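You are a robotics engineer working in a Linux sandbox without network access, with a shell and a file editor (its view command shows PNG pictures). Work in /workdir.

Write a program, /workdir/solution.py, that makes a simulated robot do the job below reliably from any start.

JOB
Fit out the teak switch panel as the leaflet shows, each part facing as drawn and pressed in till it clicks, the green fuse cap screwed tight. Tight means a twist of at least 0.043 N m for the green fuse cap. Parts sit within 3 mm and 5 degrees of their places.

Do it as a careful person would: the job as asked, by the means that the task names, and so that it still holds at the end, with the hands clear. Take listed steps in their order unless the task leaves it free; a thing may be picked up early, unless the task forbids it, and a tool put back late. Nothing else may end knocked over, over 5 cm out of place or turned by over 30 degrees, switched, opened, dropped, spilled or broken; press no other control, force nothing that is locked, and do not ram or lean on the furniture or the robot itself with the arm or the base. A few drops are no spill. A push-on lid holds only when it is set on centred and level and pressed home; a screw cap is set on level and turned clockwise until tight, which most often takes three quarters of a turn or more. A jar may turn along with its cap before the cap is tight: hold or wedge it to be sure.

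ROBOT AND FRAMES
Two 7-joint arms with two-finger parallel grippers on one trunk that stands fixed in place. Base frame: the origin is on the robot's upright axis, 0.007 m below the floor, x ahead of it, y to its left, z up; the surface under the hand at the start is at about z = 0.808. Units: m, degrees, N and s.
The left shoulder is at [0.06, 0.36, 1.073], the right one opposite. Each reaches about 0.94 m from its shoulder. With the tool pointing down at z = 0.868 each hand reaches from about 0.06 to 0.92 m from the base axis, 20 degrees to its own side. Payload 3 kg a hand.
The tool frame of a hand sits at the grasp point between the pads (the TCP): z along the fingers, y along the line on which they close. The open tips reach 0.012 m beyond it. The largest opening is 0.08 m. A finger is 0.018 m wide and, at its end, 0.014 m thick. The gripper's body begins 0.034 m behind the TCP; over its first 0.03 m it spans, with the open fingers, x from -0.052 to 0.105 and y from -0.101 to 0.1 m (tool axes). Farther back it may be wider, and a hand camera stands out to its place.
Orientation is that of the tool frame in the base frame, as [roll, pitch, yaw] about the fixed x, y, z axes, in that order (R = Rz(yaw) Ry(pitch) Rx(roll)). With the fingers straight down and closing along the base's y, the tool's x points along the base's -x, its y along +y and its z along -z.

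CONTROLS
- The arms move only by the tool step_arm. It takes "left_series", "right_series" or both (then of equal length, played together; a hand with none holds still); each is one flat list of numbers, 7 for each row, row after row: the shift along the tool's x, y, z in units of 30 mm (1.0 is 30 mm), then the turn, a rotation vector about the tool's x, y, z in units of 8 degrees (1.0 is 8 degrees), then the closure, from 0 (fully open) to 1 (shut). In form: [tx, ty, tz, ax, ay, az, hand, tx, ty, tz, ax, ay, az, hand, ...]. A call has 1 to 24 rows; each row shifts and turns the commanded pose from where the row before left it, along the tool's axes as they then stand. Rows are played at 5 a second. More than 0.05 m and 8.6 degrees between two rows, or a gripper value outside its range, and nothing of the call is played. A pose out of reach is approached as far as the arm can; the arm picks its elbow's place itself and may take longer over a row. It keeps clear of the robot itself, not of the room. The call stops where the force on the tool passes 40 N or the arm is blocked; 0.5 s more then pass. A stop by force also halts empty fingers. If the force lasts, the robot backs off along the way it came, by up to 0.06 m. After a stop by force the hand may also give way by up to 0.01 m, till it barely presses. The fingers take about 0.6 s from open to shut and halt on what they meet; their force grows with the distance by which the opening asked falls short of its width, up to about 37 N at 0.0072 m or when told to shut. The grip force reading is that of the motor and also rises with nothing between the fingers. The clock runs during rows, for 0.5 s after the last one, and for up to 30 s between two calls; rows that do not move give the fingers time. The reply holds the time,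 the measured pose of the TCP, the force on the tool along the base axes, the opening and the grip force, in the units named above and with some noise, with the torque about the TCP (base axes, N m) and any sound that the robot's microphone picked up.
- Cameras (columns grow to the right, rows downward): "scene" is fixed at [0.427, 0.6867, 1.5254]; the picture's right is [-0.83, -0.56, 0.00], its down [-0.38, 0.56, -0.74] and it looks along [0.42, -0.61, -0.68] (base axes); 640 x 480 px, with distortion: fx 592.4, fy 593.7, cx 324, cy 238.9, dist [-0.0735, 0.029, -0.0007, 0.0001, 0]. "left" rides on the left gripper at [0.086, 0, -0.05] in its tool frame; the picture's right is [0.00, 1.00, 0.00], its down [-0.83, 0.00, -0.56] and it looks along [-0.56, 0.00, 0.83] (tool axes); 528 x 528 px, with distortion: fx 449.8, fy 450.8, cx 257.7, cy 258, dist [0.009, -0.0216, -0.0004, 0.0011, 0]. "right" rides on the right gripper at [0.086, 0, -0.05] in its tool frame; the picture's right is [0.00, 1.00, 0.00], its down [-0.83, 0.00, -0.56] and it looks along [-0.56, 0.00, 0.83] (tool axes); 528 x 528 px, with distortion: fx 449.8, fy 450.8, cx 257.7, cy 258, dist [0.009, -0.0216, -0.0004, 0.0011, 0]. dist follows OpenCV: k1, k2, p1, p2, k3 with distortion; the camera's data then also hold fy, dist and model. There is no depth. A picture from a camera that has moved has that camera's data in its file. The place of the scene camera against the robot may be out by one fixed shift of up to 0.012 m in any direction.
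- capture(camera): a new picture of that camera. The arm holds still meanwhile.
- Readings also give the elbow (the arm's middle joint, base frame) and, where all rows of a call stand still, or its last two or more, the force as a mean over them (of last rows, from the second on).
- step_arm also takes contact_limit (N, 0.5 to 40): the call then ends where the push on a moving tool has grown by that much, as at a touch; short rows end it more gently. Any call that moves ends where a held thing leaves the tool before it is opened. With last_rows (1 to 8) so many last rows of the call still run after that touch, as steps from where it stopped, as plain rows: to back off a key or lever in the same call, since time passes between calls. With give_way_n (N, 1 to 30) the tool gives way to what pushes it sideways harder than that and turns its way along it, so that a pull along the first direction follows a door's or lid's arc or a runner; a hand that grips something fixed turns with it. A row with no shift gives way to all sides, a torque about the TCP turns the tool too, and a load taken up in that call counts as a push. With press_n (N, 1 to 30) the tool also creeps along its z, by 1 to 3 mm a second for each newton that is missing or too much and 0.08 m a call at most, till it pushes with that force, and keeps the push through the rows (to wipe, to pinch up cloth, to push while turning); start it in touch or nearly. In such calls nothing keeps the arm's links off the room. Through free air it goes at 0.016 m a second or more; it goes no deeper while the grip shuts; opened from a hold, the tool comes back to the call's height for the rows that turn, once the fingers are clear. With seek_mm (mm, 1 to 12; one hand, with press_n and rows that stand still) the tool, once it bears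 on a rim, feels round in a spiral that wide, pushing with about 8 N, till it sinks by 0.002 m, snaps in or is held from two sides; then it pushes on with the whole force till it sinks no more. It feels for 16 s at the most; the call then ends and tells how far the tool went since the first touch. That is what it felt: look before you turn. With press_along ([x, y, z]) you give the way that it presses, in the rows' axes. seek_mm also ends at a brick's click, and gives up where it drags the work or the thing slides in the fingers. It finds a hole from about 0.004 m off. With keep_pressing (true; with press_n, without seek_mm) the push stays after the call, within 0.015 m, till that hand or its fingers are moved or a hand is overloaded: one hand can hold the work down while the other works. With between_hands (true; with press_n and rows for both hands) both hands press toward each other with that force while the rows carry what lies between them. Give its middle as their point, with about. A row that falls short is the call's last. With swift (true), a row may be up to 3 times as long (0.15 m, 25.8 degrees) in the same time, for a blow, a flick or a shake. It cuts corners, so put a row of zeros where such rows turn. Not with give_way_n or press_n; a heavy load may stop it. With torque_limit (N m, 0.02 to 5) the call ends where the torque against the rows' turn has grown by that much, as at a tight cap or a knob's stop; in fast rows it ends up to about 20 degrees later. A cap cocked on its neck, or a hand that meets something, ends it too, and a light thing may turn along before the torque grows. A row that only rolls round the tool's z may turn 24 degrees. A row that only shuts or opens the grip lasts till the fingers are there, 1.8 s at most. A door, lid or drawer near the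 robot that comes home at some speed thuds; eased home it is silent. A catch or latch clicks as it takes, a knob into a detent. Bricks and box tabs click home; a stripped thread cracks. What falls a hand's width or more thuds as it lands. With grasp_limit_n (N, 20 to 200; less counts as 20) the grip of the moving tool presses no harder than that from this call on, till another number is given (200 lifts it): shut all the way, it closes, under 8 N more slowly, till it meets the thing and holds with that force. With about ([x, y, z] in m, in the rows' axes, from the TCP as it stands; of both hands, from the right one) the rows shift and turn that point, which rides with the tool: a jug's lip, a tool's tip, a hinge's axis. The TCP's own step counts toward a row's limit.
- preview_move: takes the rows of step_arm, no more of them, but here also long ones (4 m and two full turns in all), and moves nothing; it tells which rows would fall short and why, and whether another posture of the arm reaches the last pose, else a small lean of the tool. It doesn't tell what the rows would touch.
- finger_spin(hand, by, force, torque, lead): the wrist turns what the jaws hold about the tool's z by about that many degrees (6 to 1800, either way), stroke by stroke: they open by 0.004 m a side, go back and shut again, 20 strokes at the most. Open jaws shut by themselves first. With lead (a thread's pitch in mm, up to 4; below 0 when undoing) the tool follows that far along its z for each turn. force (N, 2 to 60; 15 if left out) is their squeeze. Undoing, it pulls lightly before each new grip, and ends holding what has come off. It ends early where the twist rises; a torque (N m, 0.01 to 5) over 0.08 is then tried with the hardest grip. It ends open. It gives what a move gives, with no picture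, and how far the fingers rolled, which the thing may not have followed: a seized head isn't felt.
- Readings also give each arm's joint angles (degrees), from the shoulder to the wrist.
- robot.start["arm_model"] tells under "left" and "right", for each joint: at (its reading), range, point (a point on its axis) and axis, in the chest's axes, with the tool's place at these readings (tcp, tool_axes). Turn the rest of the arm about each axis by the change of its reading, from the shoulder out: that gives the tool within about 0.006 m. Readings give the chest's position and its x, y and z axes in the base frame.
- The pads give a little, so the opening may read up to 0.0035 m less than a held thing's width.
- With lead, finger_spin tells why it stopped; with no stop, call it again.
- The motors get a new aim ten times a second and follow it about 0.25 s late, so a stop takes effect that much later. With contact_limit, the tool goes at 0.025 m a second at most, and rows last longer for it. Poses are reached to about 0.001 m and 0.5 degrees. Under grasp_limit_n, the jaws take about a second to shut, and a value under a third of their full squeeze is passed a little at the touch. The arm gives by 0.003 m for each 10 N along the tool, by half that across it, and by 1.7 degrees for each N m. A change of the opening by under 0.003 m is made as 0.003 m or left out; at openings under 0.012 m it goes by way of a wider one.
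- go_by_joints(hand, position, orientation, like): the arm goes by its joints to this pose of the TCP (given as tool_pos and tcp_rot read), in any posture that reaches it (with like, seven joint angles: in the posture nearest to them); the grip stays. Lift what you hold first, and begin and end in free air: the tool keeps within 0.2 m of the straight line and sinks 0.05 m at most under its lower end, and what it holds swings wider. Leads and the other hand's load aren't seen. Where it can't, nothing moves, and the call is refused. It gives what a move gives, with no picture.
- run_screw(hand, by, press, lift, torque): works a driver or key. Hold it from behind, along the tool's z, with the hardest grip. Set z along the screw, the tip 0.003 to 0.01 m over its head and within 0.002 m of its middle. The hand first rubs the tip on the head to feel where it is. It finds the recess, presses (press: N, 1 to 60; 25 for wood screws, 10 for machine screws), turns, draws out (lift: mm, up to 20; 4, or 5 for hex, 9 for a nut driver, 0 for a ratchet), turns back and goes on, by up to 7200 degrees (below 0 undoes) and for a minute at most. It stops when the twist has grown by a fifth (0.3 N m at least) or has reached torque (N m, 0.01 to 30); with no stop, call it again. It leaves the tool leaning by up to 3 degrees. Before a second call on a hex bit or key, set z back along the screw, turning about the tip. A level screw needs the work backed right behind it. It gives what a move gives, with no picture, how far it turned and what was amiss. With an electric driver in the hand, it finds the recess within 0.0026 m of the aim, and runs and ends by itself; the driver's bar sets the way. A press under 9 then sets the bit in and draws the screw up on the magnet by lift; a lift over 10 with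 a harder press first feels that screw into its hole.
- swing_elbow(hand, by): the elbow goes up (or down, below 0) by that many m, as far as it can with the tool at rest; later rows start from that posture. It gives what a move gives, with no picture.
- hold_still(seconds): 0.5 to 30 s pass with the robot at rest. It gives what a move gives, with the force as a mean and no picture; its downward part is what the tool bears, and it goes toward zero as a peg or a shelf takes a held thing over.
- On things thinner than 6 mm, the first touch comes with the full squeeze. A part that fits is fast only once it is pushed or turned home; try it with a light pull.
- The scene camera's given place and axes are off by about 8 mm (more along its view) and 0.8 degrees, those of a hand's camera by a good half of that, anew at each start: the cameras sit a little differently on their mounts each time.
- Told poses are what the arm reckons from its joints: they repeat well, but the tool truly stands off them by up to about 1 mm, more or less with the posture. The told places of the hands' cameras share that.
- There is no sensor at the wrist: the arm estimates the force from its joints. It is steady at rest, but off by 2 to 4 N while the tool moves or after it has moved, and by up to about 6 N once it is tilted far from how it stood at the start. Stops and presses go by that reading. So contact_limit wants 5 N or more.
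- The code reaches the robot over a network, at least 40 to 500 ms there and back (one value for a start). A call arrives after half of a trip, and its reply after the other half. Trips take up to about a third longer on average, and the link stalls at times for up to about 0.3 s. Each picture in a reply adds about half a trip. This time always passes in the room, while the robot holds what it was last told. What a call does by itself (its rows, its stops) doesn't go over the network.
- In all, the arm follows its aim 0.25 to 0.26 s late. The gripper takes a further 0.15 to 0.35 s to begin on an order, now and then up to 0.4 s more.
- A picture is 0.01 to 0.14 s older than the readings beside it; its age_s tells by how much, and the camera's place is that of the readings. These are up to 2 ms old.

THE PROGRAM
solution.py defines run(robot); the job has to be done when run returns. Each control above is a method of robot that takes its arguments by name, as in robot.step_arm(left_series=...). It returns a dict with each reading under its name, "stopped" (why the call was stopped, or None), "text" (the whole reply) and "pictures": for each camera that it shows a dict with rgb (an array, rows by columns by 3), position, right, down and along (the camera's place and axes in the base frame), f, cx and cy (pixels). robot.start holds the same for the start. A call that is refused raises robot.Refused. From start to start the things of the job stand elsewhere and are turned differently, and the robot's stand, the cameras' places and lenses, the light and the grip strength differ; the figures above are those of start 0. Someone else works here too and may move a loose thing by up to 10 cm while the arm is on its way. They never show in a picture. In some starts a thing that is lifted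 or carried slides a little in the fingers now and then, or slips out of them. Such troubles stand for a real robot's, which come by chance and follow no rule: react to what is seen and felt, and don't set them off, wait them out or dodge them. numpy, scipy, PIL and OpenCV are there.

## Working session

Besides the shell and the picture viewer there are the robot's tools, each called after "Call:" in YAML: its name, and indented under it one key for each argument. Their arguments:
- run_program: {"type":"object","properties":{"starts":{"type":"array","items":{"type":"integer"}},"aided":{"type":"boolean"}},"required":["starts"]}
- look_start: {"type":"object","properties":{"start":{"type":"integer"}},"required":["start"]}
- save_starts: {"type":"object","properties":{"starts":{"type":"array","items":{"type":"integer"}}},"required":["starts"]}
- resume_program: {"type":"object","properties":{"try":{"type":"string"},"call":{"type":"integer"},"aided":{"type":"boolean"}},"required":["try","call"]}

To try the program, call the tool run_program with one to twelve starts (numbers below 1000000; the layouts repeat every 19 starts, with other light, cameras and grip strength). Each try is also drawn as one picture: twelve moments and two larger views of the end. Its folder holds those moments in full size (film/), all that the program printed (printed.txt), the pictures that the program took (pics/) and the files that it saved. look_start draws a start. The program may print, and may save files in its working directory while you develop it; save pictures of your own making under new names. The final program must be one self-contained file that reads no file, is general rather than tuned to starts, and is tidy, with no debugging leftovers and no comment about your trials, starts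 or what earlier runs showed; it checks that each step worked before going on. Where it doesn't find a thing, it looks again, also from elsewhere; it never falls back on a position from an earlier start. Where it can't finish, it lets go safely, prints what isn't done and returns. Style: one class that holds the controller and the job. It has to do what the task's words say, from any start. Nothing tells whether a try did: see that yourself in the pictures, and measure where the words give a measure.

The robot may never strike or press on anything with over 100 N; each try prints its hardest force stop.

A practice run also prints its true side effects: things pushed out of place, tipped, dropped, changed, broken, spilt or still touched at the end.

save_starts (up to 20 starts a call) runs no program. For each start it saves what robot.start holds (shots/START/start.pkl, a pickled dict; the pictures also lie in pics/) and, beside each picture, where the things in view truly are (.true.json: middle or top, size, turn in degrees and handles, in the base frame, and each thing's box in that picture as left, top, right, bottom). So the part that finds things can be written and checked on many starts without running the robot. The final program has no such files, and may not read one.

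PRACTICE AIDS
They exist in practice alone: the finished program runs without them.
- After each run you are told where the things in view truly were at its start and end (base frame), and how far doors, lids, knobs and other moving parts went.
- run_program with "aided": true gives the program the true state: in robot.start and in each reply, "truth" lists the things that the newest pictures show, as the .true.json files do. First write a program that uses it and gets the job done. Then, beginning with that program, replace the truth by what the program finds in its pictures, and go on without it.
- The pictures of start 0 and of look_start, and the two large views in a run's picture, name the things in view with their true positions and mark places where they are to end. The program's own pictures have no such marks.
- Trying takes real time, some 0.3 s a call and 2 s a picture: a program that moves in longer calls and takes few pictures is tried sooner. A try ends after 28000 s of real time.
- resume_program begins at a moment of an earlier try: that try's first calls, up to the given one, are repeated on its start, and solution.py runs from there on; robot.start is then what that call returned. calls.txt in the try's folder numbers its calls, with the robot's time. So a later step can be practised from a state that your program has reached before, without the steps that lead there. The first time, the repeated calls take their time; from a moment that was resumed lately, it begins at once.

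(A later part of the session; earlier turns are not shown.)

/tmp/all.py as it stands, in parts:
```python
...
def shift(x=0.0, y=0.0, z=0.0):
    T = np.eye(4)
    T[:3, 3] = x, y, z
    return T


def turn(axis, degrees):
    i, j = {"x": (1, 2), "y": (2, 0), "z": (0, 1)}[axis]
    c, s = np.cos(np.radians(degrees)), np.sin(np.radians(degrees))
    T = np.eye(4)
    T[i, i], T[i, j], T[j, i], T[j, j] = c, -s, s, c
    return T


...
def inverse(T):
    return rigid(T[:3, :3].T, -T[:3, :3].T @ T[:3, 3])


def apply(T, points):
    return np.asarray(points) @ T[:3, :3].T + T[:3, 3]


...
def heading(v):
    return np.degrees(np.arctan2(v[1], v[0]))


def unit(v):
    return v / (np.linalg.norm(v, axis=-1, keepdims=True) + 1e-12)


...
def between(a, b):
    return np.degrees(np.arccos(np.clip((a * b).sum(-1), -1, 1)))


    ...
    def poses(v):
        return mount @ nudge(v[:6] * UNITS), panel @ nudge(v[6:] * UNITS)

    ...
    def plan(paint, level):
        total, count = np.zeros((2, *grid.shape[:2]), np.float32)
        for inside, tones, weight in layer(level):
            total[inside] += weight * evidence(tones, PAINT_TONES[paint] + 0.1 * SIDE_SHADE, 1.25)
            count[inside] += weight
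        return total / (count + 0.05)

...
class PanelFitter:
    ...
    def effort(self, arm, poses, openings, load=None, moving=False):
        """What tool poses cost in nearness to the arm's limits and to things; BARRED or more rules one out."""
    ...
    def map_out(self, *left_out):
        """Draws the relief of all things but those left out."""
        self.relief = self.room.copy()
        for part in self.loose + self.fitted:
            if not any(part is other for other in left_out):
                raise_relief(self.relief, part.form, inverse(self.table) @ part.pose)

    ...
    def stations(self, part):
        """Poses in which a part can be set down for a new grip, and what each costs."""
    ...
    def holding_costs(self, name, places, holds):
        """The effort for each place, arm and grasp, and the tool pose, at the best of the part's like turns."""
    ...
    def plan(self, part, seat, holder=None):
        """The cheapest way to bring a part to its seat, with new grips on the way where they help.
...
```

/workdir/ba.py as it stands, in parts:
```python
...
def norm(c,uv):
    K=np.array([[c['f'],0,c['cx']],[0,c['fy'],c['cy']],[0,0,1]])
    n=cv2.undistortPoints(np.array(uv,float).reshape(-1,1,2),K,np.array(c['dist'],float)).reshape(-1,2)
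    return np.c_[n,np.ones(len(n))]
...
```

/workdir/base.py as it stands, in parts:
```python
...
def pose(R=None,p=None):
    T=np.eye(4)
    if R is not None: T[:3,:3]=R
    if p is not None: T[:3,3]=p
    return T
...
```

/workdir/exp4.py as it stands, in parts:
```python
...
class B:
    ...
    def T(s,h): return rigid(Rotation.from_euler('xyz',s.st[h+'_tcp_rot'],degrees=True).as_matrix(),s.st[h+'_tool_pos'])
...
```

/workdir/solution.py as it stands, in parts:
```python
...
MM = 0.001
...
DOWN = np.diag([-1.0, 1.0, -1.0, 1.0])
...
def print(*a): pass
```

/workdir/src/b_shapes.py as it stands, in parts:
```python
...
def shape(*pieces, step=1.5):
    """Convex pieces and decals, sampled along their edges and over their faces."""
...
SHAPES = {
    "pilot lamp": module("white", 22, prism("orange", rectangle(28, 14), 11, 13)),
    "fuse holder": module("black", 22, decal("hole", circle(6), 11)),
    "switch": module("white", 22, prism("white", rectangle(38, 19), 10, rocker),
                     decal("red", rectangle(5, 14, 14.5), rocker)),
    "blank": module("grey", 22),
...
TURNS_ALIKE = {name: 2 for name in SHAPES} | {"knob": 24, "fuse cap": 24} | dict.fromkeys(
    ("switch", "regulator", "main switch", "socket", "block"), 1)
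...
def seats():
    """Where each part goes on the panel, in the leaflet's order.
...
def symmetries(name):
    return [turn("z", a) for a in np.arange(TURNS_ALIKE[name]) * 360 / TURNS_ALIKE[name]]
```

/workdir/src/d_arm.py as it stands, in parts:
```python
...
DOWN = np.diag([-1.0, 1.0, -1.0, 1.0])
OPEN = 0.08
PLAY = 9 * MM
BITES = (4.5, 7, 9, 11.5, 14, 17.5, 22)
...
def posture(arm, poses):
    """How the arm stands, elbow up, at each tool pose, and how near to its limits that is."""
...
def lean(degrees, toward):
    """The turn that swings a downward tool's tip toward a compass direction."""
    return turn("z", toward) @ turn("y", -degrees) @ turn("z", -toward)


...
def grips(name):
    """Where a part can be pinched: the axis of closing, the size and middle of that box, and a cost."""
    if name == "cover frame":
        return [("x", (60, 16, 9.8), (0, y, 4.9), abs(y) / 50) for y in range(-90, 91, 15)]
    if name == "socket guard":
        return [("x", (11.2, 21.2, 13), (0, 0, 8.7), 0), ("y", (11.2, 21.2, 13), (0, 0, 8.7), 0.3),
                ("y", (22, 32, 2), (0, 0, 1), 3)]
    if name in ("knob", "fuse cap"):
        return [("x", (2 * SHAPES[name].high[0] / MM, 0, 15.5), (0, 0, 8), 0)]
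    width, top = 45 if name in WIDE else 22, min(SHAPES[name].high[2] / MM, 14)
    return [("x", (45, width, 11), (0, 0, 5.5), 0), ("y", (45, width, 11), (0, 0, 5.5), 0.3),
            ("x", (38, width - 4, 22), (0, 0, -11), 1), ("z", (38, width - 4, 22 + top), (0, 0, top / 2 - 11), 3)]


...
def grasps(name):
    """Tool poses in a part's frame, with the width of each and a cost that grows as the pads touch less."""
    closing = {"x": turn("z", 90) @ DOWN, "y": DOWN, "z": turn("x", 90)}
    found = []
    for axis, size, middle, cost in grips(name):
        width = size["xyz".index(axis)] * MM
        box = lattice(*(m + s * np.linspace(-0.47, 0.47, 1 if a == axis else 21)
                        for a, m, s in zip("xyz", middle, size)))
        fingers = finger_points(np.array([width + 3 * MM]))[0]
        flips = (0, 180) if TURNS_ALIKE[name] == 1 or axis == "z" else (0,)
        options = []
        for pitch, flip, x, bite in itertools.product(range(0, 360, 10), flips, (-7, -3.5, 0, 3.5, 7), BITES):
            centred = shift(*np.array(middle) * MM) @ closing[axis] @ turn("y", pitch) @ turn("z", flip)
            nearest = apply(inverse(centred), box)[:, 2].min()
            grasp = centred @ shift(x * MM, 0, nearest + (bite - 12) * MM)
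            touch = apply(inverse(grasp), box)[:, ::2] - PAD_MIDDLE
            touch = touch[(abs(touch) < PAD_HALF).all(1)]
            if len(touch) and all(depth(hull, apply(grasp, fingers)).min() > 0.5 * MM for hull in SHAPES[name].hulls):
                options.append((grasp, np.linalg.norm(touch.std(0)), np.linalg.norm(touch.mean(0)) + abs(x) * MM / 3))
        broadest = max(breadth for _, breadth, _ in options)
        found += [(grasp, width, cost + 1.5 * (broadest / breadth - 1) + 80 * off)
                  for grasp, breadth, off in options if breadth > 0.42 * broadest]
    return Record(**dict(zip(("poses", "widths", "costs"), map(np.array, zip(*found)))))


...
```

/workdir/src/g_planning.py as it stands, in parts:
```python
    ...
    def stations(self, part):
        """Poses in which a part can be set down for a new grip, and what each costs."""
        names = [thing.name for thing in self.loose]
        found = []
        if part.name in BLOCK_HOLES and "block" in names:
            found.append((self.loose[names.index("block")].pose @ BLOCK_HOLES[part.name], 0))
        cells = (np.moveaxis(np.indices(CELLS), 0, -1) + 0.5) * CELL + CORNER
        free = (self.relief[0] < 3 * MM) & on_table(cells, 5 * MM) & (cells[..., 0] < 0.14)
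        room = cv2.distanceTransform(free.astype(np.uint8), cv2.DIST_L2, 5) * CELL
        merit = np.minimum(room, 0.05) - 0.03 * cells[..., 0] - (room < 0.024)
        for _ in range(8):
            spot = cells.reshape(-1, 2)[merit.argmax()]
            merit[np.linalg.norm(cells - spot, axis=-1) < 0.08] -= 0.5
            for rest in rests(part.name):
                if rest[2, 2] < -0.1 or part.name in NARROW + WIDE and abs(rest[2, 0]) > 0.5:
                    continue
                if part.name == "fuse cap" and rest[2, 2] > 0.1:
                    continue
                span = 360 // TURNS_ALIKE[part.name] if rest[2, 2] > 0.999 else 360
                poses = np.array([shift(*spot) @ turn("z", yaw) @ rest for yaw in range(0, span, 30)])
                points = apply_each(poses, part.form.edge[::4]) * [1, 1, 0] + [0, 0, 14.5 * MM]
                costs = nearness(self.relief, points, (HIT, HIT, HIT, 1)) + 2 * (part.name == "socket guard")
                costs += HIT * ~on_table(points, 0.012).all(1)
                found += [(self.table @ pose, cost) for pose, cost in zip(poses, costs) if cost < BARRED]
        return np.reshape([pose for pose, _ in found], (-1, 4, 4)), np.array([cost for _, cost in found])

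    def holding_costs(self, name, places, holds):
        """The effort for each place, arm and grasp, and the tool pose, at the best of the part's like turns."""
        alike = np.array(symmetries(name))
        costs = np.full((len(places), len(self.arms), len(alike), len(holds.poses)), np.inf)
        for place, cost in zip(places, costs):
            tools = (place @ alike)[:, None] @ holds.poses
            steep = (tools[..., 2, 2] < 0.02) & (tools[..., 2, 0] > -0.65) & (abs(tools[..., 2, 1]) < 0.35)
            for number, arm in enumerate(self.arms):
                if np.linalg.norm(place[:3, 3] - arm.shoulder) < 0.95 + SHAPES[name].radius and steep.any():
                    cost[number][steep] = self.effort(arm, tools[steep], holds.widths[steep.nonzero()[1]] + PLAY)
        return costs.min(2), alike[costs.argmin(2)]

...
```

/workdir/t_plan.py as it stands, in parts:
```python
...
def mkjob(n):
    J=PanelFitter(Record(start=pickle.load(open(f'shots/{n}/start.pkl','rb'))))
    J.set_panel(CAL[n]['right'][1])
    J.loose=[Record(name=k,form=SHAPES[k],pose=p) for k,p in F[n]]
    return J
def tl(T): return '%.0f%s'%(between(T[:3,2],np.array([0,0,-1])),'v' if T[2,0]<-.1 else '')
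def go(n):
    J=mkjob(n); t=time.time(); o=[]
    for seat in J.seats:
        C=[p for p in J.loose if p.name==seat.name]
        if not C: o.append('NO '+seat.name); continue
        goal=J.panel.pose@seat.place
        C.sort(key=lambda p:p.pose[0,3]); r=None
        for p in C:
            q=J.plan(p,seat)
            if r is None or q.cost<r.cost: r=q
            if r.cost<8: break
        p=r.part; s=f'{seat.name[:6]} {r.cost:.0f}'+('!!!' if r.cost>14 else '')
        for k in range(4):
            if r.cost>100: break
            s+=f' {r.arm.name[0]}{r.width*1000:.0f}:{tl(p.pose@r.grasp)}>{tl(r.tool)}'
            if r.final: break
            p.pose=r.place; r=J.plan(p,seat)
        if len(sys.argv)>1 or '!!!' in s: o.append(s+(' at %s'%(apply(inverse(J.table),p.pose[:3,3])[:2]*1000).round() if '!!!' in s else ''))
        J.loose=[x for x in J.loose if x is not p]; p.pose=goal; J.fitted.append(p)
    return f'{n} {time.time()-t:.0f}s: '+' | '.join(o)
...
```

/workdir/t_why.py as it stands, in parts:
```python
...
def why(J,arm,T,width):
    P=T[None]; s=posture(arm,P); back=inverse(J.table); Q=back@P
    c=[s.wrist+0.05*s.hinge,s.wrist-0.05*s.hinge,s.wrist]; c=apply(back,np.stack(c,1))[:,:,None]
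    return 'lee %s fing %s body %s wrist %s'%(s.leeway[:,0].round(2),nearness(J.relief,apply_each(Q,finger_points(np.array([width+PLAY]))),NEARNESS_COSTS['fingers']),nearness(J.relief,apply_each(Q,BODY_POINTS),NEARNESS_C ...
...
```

```bash
cd /workdir && cat > t_cap.py <<'E'
from t_why import *
J=mkjob(int(sys.argv[1])); K=int(sys.argv[2])
for seat in J.seats[:K]:
    p=[p for p in J.loose if p.name==seat.name][0]; J.loose=[x for x in J.loose if x is not p]; p.pose=J.panel.pose@seat.place; J.fitted.append(p)
seat=J.seats[K]; p=[p for p in J.loose if p.name==seat.name][0]
print(J.plan(p,seat).cost)
J.map_out(p); H=grasps(p.name)
st,fee=J.stations(p)
c,t=J.holding_costs(p.name,np.r_[[p.pose,J.panel.pose@seat.place],st],H)
slant=between(-H.poses[:,:3,2],np.array([0,0,1]))*np.where(H.poses[:,2,0]<-.01,-1,1)
for s in range(-90,100,10):
    m=abs(slant-s)<1
    print(s,c[0][:,m].min(1).round(1),c[1][:,m].min(1).round(1),c[2][:,m].min(1).round(1),c[3:][:,:,m].min((0,2)).round(1),(c[3:]+c[1])[:,:,m].min((0,2)).round(1),(c[3:]+c[2])[:,:,m].min((0,2)).round(1))
for s in map(int,sys.argv[3:]):
  for i in np.flatnonzero(abs(slant-s)<1):
    best=min((p.pose@S@H.poses[i] for S in symmetries(p.name)),key=lambda T:T[2,2]-.01*T[0,2])
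    print(s,(H.poses[i][:3,3]*1000).round(1),H.costs[i].round(1),tl(best),((inverse(J.table)@best)[2,3]*1000).round(1),why(J,J.arms[0],best,H.widths[i]),c[1][:,i].round(1))
E
python t_cap.py 10 -1 70; python t_cap.py 10 -3 40 | tail -38 | cut -c1-150 | grep -v "lee .-[2-9]"
```

```text
inf
-90 [inf inf] [inf inf] [inf inf] [0.2 0.2] [inf inf] [inf inf]
-80 [inf inf] [inf inf] [inf inf] [0.2 0.2] [inf inf] [inf inf]
-70 [inf inf] [inf inf] [inf inf] [0.2 0.2] [inf inf] [inf inf]
-60 [inf inf] [inf inf] [inf inf] [0.2 0.2] [inf inf] [inf inf]
-50 [inf inf] [inf inf] [inf inf] [0.2 0.2] [inf inf] [inf inf]
-40 [inf inf] [inf  0.] [inf inf] [0.2 0.2] [inf 0.4] [inf inf]
-30 [inf inf] [2.2 0.2] [0.5 inf] [0.2 0.2] [inf 1.2] [1.6 inf]
-20 [inf inf] [0.4 0.2] [0.2 inf] [0.7 0.7] [2.4 1.3] [1.3 inf]
-10 [inf inf] [inf 0.2] [0.2 inf] [inf inf] [inf inf] [inf inf]
0 [inf inf] [inf 0.4] [0.2 inf] [inf inf] [inf inf] [inf inf]
10 [inf inf] [inf 0.2] [0.2 inf] [inf inf] [inf inf] [inf inf]
20 [inf inf] [0.4 0.2] [0.2 inf] [inf inf] [inf inf] [inf inf]
30 [inf inf] [0.2 0.2] [0.2 inf] [inf inf] [inf inf] [inf inf]
40 [inf inf] [0.2 0. ] [ 0. inf] [inf inf] [inf inf] [inf inf]
50 [inf inf] [0.2 0.2] [0.2 inf] [0.3 0.2] [0.9 0.8] [0.9 inf]
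60 [inf inf] [0.2 0.2] [0.2 inf] [0.7 0.2] [1.8 1.3] [1.3 inf]
70 [inf inf] [2.3 0.7] [0.4 inf] [0.2 0.2] [3.4 0.9] [0.6 inf]
80 [inf inf] [inf 2.2] [inf inf] [0.2 0.2] [inf 2.4] [inf inf]
90 [inf inf] [inf inf] [inf inf] [0.2 0.2] [inf inf] [inf inf]
70 [0.  7.6 3.3] 2.3 21v 16.1 lee [10.71 -0.25  1.51  2.62] fing [0.6] body [500.] wrist [0.] [inf inf]
70 [0.  5.2 2.4] 2.1 21v 13.8 lee [10.66 -0.25  1.47  2.64] fing [500.] body [500.] wrist [0.] [inf inf]
70 [0.  2.9 1.6] 2.1 21v 11.5 lee [10.62 -0.25  1.44  2.65] fing [500.] body [500.] wrist [0.] [inf inf]
70 [-0.  -0.4  0.4] 2.3 21v 8.2 lee [10.55 -0.25  1.4   2.67] fing [500.] body [500.] wrist [0.] [inf inf]
70 [0.  8.2 7.3] 1.5 21v 16.7 lee [10.87 -0.25  1.46  2.63] fing [0.2] body [500.] wrist [0.] [inf inf]
70 [0.  6.4 6.6] 1.0 21v 14.9 lee [10.83 -0.25  1.43  2.64] fing [0.6] body [500.] wrist [0.] [inf inf]
70 [0.  4.  5.7] 0.8 21v 12.5 lee [10.78 -0.25  1.4   2.66] fing [500.] body [500.] wrist [0.] [inf inf]
70 [0.  1.7 4.9] 0.8 21v 10.2 lee [10.73 -0.25  1.37  2.67] fing [500.] body [500.] wrist [0.] [inf inf]
70 [-0.  -1.6  3.7] 1.1 21v 6.9 lee [10.67 -0.25  1.32  2.69] fing [500.] body [500.] wrist [0.] [inf inf]
70 [ 0.   7.  10.6] 0.6 21v 15.5 lee [10.98 -0.25  1.38  2.65] fing [0.6] body [500.] wrist [0.] [inf inf]
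70 [0.  5.2 9.9] 0.4 21v 13.6 lee [10.95 -0.25  1.35  2.66] fing [500.] body [500.] wrist [0.] [inf inf]
70 [0.  2.8 9. ] 0.2 21v 11.3 lee [10.9  -0.25  1.32  2.68] fing [500.] body [500.] wrist [0.] [inf inf]
70 [0.  0.5 8.2] 0.3 21v 8.9 lee [10.85 -0.25  1.29  2.69] fing [500.] body [500.] wrist [0.] [inf inf]
70 [-0.  -2.8  7. ] 1.0 21v 5.7 lee [10.78 -0.25  1.25  2.7 ] fing [500.] body [500.] wrist [0.] [inf inf]
70 [ 0.   8.2 14.7] 2.6 21v 16.5 lee [11.15 -0.25  1.34  2.65] fing [0.2] body [500.] wrist [0.] [inf 0.7]
70 [ 0.   5.8 13.9] 1.1 21v 14.2 lee [11.1  -0.25  1.3   2.67] fing [500.] body [500.] wrist [0.] [inf 1.1]
70 [ 0.   4.  13.2] 0.9 21v 12.3 lee [11.06 -0.25  1.28  2.68] fing [500.] body [500.] wrist [0.] [inf 1.1]
70 [ 0.   1.6 12.3] 0.8 21v 10.0 lee [11.01 -0.25  1.25  2.69] fing [500.] body [500.] wrist [0.] [inf inf]
70 [-0.  -0.7 11.5] 0.9 21v 7.7 lee [10.96 -0.25  1.22  2.7 ] fing [500.] body [500.] wrist [0.] [inf inf]
70 [-0.  -4.  10.3] 2.3 21v 4.4 lee [10.89 -0.25  1.18  2.71] fing [500.] body [500.] wrist [0.] [inf inf]
70 [ 0.  7. 18.] 2.7 21v 15.3 lee [11.26 -0.25  1.26  2.67] fing [0.6] body [500.] wrist [0.] [2.8 0.7]
70 [ 0.   4.6 17.1] 2.2 21v 12.9 lee [11.21 -0.25  1.23  2.68] fing [500.] body [500.] wrist [0.] [2.8 0.7]
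70 [ 0.   2.8 16.5] 2.1 21v 11.1 lee [11.17 -0.25  1.21  2.68] fing [500.] body [500.] wrist [0.] [2.3 0.7]
70 [ 0.   0.4 15.6] 2.1 21v 8.7 lee [11.12 -0.25  1.18  2.69] fing [500.] body [500.] wrist [0.] [2.7 2.2]
70 [-0.  -1.9 14.7] 2.2 21v 6.4 lee [11.07 -0.24  1.15  2.7 ] fing [500.] body [500.] wrist [0.] [2.7 2.6]
40 [ 0.   5.8 15.7] 0.5 39 23.5 lee [-10.09   5.16   2.88   3.49] fing [0.] body [500.] wrist [500.] [0.6 0.6]
40 [ 0.   6.4 21.7] 2.4 39 29.6 lee [-10.11   5.18   2.88   3.49] fing [0.] body [500.] wrist [500.] [0. 0.]
40 [ 0.   4.8 19.8] 1.4 39 27.7 lee [-10.05   5.17   2.88   3.49] fing [0.] body [500.] wrist [500.] [0. 0.]
```

```bash
cd /workdir && python - <<'E'
p='src/g_planning.py'; s=open(p).read()
a=s.index('    def holding_costs')
s=s[:a]+'''    def best_of(self, tools, openings, fees=0):
        """For each arm and grasp, the effort, tool pose and opening of the best of some ways to hold it."""
        openings = np.broadcast_to(openings, tools.shape[:2])
        x, y, z = np.moveaxis(tools[..., 2, :3], -1, 0)
        steep = (z < 0.02) & (x > -0.65) & (abs(y) < 0.2) & (openings < OPEN + 3 * MM)
        costs = np.full((len(self.arms), *steep.shape), np.inf)
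        for cost, arm in zip(costs, self.arms):
            near = steep & (np.linalg.norm(tools[..., :3, 3] - arm.shoulder, axis=-1) < REACH)
            if near.any():
                cost[near] = self.effort(arm, tools[near], openings[near])
        costs += fees
        best = costs.argmin(1), np.arange(tools.shape[1])
        return Record(costs=costs.min(1), tools=tools[best], openings=openings[best])

    def placings(self, part, place, holds):
        return self.best_of((place @ symmetries(part.name))[:, None] @ holds.poses, holds.widths + PLAY)

    def pickings(self, part, holds, nudges):
        """Like placings, but the closing fingers may also twist the part and push it aside."""
        middle, corners = shift(*apply(part.pose, part.form.middle)), apply(part.pose, part.form.corners)
        tools, fees = [], []
        for (twist, offset), alike in itertools.product(nudges, symmetries(part.name)):
            pose = middle @ turn("z", twist) @ inverse(middle) @ part.pose @ alike
            tools.append(pose @ holds.poses @ shift(y=offset * MM))
            fees.append([abs(twist) / 4 + abs(offset) / 2])
        tools = np.array(tools)
        sideways = tools[..., :3, 1] @ corners.T - (tools[..., :3, 1] * tools[..., :3, 3]).sum(-1, keepdims=True)
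        return self.best_of(tools, 2 * abs(sideways).max(-1) + PLAY, fees + holds.costs)

    def plan(self, part, seat, holder=None):
        """The cheapest way to bring a part to its seat, with new grips on the way where they help.

        The result tells how the part is to be picked up, and where it is to go first.
        """
        self.map_out(part)
        holds = grasps(part.name)
        fresh = np.s_[..., :len(holds.poses)]
        if holder:
            holds = Record(poses=np.r_[holds.poses, [part.grasp]], widths=np.r_[holds.widths, part.width],
                           costs=np.r_[holds.costs, 0])
        elif part.name in ("knob", "fuse cap"):
            part.pose = part.pose @ turn("z", heading(part.pose[2]))
        first = self.pickings(part, holds, NUDGES[:1])
        if holder:
            first.costs[:] = np.inf
            first.costs[int(holder is self.arms[1]), -1] = 0
        slant = between(-holds.poses[:, :3, 2], UP)
        sight = between(unit(holds.poses[:, :3, :3] @ self.arms[0].mount[:3, 3]), UP)
        places = [self.panel.pose @ seat.place @ shift(z=seat.loose)]
        last = self.placings(part, places[0], holds).costs + (slant / 45) ** 2 + ((sight - 60) / 10).clip(0) ** 2
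        options = last[None]
        if (first.costs + options).min() > 4.5:
            if not holder:
                first = self.pickings(part, holds, NUDGES)
            useful = (holds.costs < 1.6) | (first.costs.min(0) < first.costs.min() + 1.5)
            few = Record(poses=holds.poses[useful], widths=holds.widths[useful])
            stations, fees = self.stations(part)
            places += stations
            there = np.full((len(stations), *last.shape), np.inf, np.float32)
            for costs, station in zip(there, stations):
                costs[:, useful] = self.placings(part, station, few).costs
            for _ in range(3):
                onward = (there + holds.costs + options.min(0))[fresh].min((1, 2))
                options = np.r_[last[None], there + (onward + fees + 3)[:, None, None]]
        totals = first.costs + options
        place, arm, hold = np.unravel_index(totals.argmin(), totals.shape)
        one = Record(poses=holds.poses[[hold]], widths=holds.widths[[hold]])
        return Record(cost=totals.min(), part=part, arm=self.arms[arm], final=place == 0,
                      pick=first.tools[arm, hold], opening=first.openings[arm, hold],
                      grasp=holds.poses[hold], width=holds.widths[hold],
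                      place=self.placings(part, places[place], one).tools[arm, 0] @ inverse(holds.poses[hold]))

'''
s=s.replace('''        return np.reshape([pose for pose, _ in found], (-1, 4, 4)), np.array([cost for _, cost in found])''','''        return [pose for pose, _ in found], np.array([cost for _, cost in found])''')
open(p,'w').write(s)
p='src/d_arm.py'; s=open(p).read()
s=s.replace('''BITES =''','''NUDGES = list(itertools.product((0, -15, 15, -30, 30), (0, -6, 6, -12, 12)))
BITES =''')
s=s.replace('''OPEN = 0.08
''','''UP = np.array([0, 0, 1])
OPEN = 0.08
REACH = 0.95
''')
s=s.replace('''    if name in ("knob", "fuse cap"):
        return [("x", (2 * SHAPES[name].high[0] / MM, 0, 15.5), (0, 0, 8), 0)]
''','''    if name == "knob":
        return [("x", (26, 0, 15.5), (0, 0, 8), 0)]
    if name == "fuse cap":
        return [("x", (18, 0, 15.5), (0, 0, 8), 0), ("z", (4, 4, 23.4), (0, 0, 4.1), 4)]
''')
s=s.replace('''        flips = (0, 180) if TURNS_ALIKE[name] == 1 or axis == "z" else (0,)
''','''        flips = (0, 180) if TURNS_ALIKE[name] == 1 or axis == "z" else (0,)
        pitches = range(0, 360 // (TURNS_ALIKE[name] if axis == "z" else 1), 10)
''').replace('itertools.product(range(0, 360, 10), flips','itertools.product(pitches, flips')
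open(p,'w').write(s)
p='src/b_shapes.py'; s=open(p).read()
s=s.replace('''    return [turn("z", a) for a in np.arange(TURNS_ALIKE[name]) * 360 / TURNS_ALIKE[name]]''','''    return np.array([turn("z", a) for a in range(0, 360, 360 // TURNS_ALIKE[name])])''')
open(p,'w').write(s)
p='t_plan.py'; s=open(p).read()
s=s.replace('tl(p.pose@r.grasp)}>{tl(r.tool)}','tl(r.pick)}>{tl(r.place@r.grasp)}').replace("{r.width*1000:.0f}:","{r.width*1000:.0f}/{r.opening*1000:.0f}:").replace("p=r.part; s=","p=r.part; p0=p.pose; s=").replace("p.pose[:3,3])[:2]","p0[:3,3])[:2]")
open(p,'w').write(s)
E
time python t_plan.py 0 1 2 3 4 6 8 10
```

```text
0 31s: pilot  0 l45/54:1>0 | fuse h 4 r45/54:15v>70 | switch 4 r45/54:34v>50 | switch 1 l45/54:20>20 | switch 5 r45/54:5>90 r45/54:30>30 | switch 4 l45/54:15v>70 l45/54:30>30 | regula 1 l45/54:30>30 | main s 1 r45/54:10>10 | blank 4 l45/54:4>80 r45/54:0>0 | switch 4 l45/54:44>40v r45/54:10>10 | socket 1 r45/54:1>0 | switch 7 r45/54:26>25 r45/54:75>10v | bell p 6 l45/54:36>35 l45/54:35v>50 | cover  3 r60/69:20>20 | cover  3 l60/69:10>10 | socket 12 r21/48:62>60 | knob 3 l26/35:17>20 | fuse c inf!!! at [ 230. -317.]
1 30s: pilot  11 r35/44:6>5 r45/54:35v>50 | fuse h 7 r45/54:5>5 r45/54:35v>50 | switch 4 r45/54:75>10v | switch 4 r45/54:24v>60 | switch 4 r45/54:44>40v l45/54:0>0 | switch 4 l45/54:4>80 l45/54:0>0 | regula 1 l45/54:30>30 | main s 0 r45/54:0>0 | blank 14 l45/65:5>90 r45/54:10>10 | switch 2 l45/54:35v>50 | socket 0 r45/54:11>10 | switch 9 l36/45:21v>21v r45/54:35v>50 | bell p 2 l45/54:35v>50 | cover  2 l60/69:0>0 | cover  3 r60/69:1>0 | socket 4 r21/41:20>20 | knob 2 l26/35:17>20 | fuse c 8 r18/27:21v>70
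2 22s: pilot  3 r45/54:25v>60 | fuse h 6 r45/54:26>25 l45/54:35v>50 | switch 4 r45/54:12v>70 | switch 4 l45/54:14v>70 r45/54:10>10 | switch 5 l45/54:5>80 r45/54:10>10 | switch 0 r45/54:10>10 | regula 2 l45/54:20>20 | main s 4 r45/54:30>30 | blank 2 l45/54:34v>50 | switch 6 l45/54:14v>70 r45/54:10>10 | socket 0 r45/54:0>0 | switch 5 l45/54:4>80 r45/54:10>10 | bell p 4 l45/54:4>90 l45/54:0>0 | cover  3 r60/69:0>0 | cover  2 l60/69:10>10 | socket 3 r11/31:19>20 | knob 2 l26/35:23>20 | fuse c 14 r18/33:55>50 r18/27:40v>50
3 37s: pilot  5 r45/54:5>80 l45/54:20>20 | fuse h 12 r33/42:6>5 l45/54:35v>50 | switch 4 r45/54:8v>70 | switch 5 l45/54:3>80 r45/54:0>0 | switch 2 r45/54:34v>50 | switch 4 l45/54:24v>60 r45/54:10>10 | regula 4 l45/54:10v>10v r45/54:0>0 | main s 0 r45/54:0>0 | blank 3 l45/54:25v>60 | switch 4 l45/54:24v>60 l45/54:0>0 | socket 1 r45/54:1>0 | switch 9 r36/45:40>40 r45/54:75>10v | bell p 1 r45/54:88>0 | cover  3 r60/69:1>0 | cover  3 l60/69:0>0 | socket 1 r11/31:1>0 | knob 3 l26/35:31>30 | fuse c 9 r18/27:23v>70
4 28s: pilot  7 r45/54:5>5 l45/54:35v>50 | fuse h 9 r45/62:23v>60 | switch 5 r45/54:5>80 r45/54:0>0 | switch 5 r45/54:54>30v r45/54:10>10 | switch 6 l45/54:5>90 r45/54:10>10 | switch 4 l45/54:4>80 r45/54:10>10 | regula 1 r45/54:20>20 | main s 0 r45/54:0>0 | blank 3 r45/54:40v>50 | switch 4 l45/54:14v>70 r45/54:10>10 | socket 0 r45/54:1>0 | switch 14!!! l36/54:41>40 r45/54:35v>50 at [207. 371.] | bell p 0 l45/54:1>0 | cover  3 r60/69:0>0 | cover  3 l60/69:10>10 | socket 2 r21/41:21>20 | knob 3 l26/35:18>20 | fuse c 9 r18/27:4>0 l18/27:30v>60
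6 28s: pilot  8 r45/54:44>45 l45/54:25v>60 | fuse h 18!!! r33/53:70>70 l45/54:25v>60 at [ 210. -347.] | switch 3 r45/54:40v>50 | switch 4 l45/54:9>90 r45/54:0>0 | switch 4 r45/54:24v>60 | switch 4 l45/54:4>80 r45/54:0>0 | regula 1 r45/54:40>40 | main s 0 r45/54:1>0 | blank 4 l45/54:5>80 r45/54:0>0 | switch 6 l45/54:36>35 r45/54:35v>50 | socket 0 r45/54:1>0 | switch 8 r45/61:54>30v r45/54:10>10 | bell p 2 l45/54:35v>50 | cover  3 r60/69:0>0 | cover  3 l60/69:0>0 | socket 1 r11/31:0>0 | knob 3 l26/35:30>30 | fuse c 14!!! r18/33:28>30 l18/27:20v>70 at [ 137. -342.]
8 35s: pilot  0 l45/54:0>0 | fuse h 6 r45/54:6>5 l45/54:85>0 | switch 4 l45/54:5>80 l45/54:0>0 | switch 4 l45/54:55>30v l45/54:0>0 | switch 4 l45/54:4>80 l45/54:0>0 | switch 4 l45/54:14v>70 l45/54:0>0 | regula 1 l45/54:30>30 | main s 1 r45/54:30>30 | blank 4 l45/54:25v>60 | switch 6 r45/54:24v>60 | socket 0 r45/54:0>0 | switch 9 r36/45:12>11 r45/54:25v>60 | bell p 12 l36/45:70>70 r45/54:35v>50 | cover  3 l60/69:0>0 | cover  4 r60/69:20>20 | socket 1 r11/31:1>0 | knob 5 l26/35:50>50 | fuse c 9 r18/27:1>0 l18/27:40v>50
10 30s: pilot  10 r38/54:6v>5 l45/54:25v>60 | fuse h 4 l45/54:35v>50 | switch 4 l45/54:14v>70 l45/54:20>20 | switch 1 l45/54:30>30 | switch 4 l45/54:15v>70 l45/54:30>30 | switch 5 l45/54:14v>70 l45/54:30>30 | regula 2 l45/54:20>20 | main s 0 r45/54:0>0 | blank 4 l45/54:4>80 r45/54:0>0 | switch 4 l45/54:24v>60 r45/54:10>10 | socket 0 r45/54:1>0 | switch 11 r45/64:24v>60 | bell p 4 l45/54:44>40v r45/54:10>10 | cover  3 r60/69:0>0 | cover  3 l60/69:10>10 | socket 9 r11/43:41>40 | knob 3 l26/35:34>30 | fuse c 12 r23/32:40>10 l18/27:40v>50
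real	2m8.143s
user	3m47.310s
sys	0m11.680s
```

```bash
cd /workdir && python - <<'E'
from t_plan import *
for n in range(19):
    J=mkjob(n); c=apply(J.panel.pose@J.seats[-1].place,[0,0,.015]); o=[]
    for arm in J.arms:
        az=heading(c-arm.shoulder)
        sp=[posture(arm,(shift(*c)@lean(t,az)@DOWN)[None]).leeway[0,0]*25+5 for t in range(0,40)]
        o.append('%s spare %.0f mm, lean %d'%(arm.name,sp[0],np.argmax(np.array(sp)>3)))
    print(n,c.round(3),o)
E
```

```text
0 [0.79  0.092 0.878] ['right spare -52 mm, lean 17', 'left spare 30 mm, lean 0']
1 [0.748 0.08  0.871] ['right spare -9 mm, lean 4', 'left spare 65 mm, lean 0']
2 [0.75  0.024 0.876] ['right spare 18 mm, lean 0', 'left spare 40 mm, lean 0']
3 [0.787 0.006 0.879] ['right spare -7 mm, lean 3', 'left spare -2 mm, lean 2']
4 [ 0.764 -0.006  0.865] ['right spare 19 mm, lean 0', 'left spare 14 mm, lean 0']
5 [0.793 0.067 0.874] ['right spare -40 mm, lean 13', 'left spare 18 mm, lean 0']
6 [ 0.787 -0.     0.872] ['right spare -3 mm, lean 2', 'left spare -4 mm, lean 2']
7 [ 0.762 -0.036  0.879] ['right spare 34 mm, lean 0', 'left spare 1 mm, lean 1']
8 [0.784 0.153 0.867] ['right spare -80 mm, lean 28', 'left spare 54 mm, lean 0']
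9 [0.772 0.115 0.878] ['right spare -49 mm, lean 16', 'left spare 55 mm, lean 0']
10 [0.796 0.065 0.879] ['right spare -42 mm, lean 14', 'left spare 15 mm, lean 0']
11 [0.785 0.007 0.873] ['right spare -5 mm, lean 3', 'left spare 0 mm, lean 1']
12 [ 0.765 -0.009  0.875] ['right spare 19 mm, lean 0', 'left spare 11 mm, lean 0']
13 [ 0.765 -0.051  0.874] ['right spare 38 mm, lean 0', 'left spare -9 mm, lean 4']
14 [ 0.765 -0.003  0.88 ] ['right spare 17 mm, lean 0', 'left spare 14 mm, lean 0']
15 [0.754 0.038 0.865] ['right spare 8 mm, lean 0', 'left spare 42 mm, lean 0']
16 [0.757 0.037 0.871] ['right spare 5 mm, lean 0', 'left spare 39 mm, lean 0']
17 [0.757 0.1   0.88 ] ['right spare -28 mm, lean 9', 'left spare 64 mm, lean 0']
18 [0.782 0.058 0.873] ['right spare -27 mm, lean 9', 'left spare 24 mm, lean 0']
```

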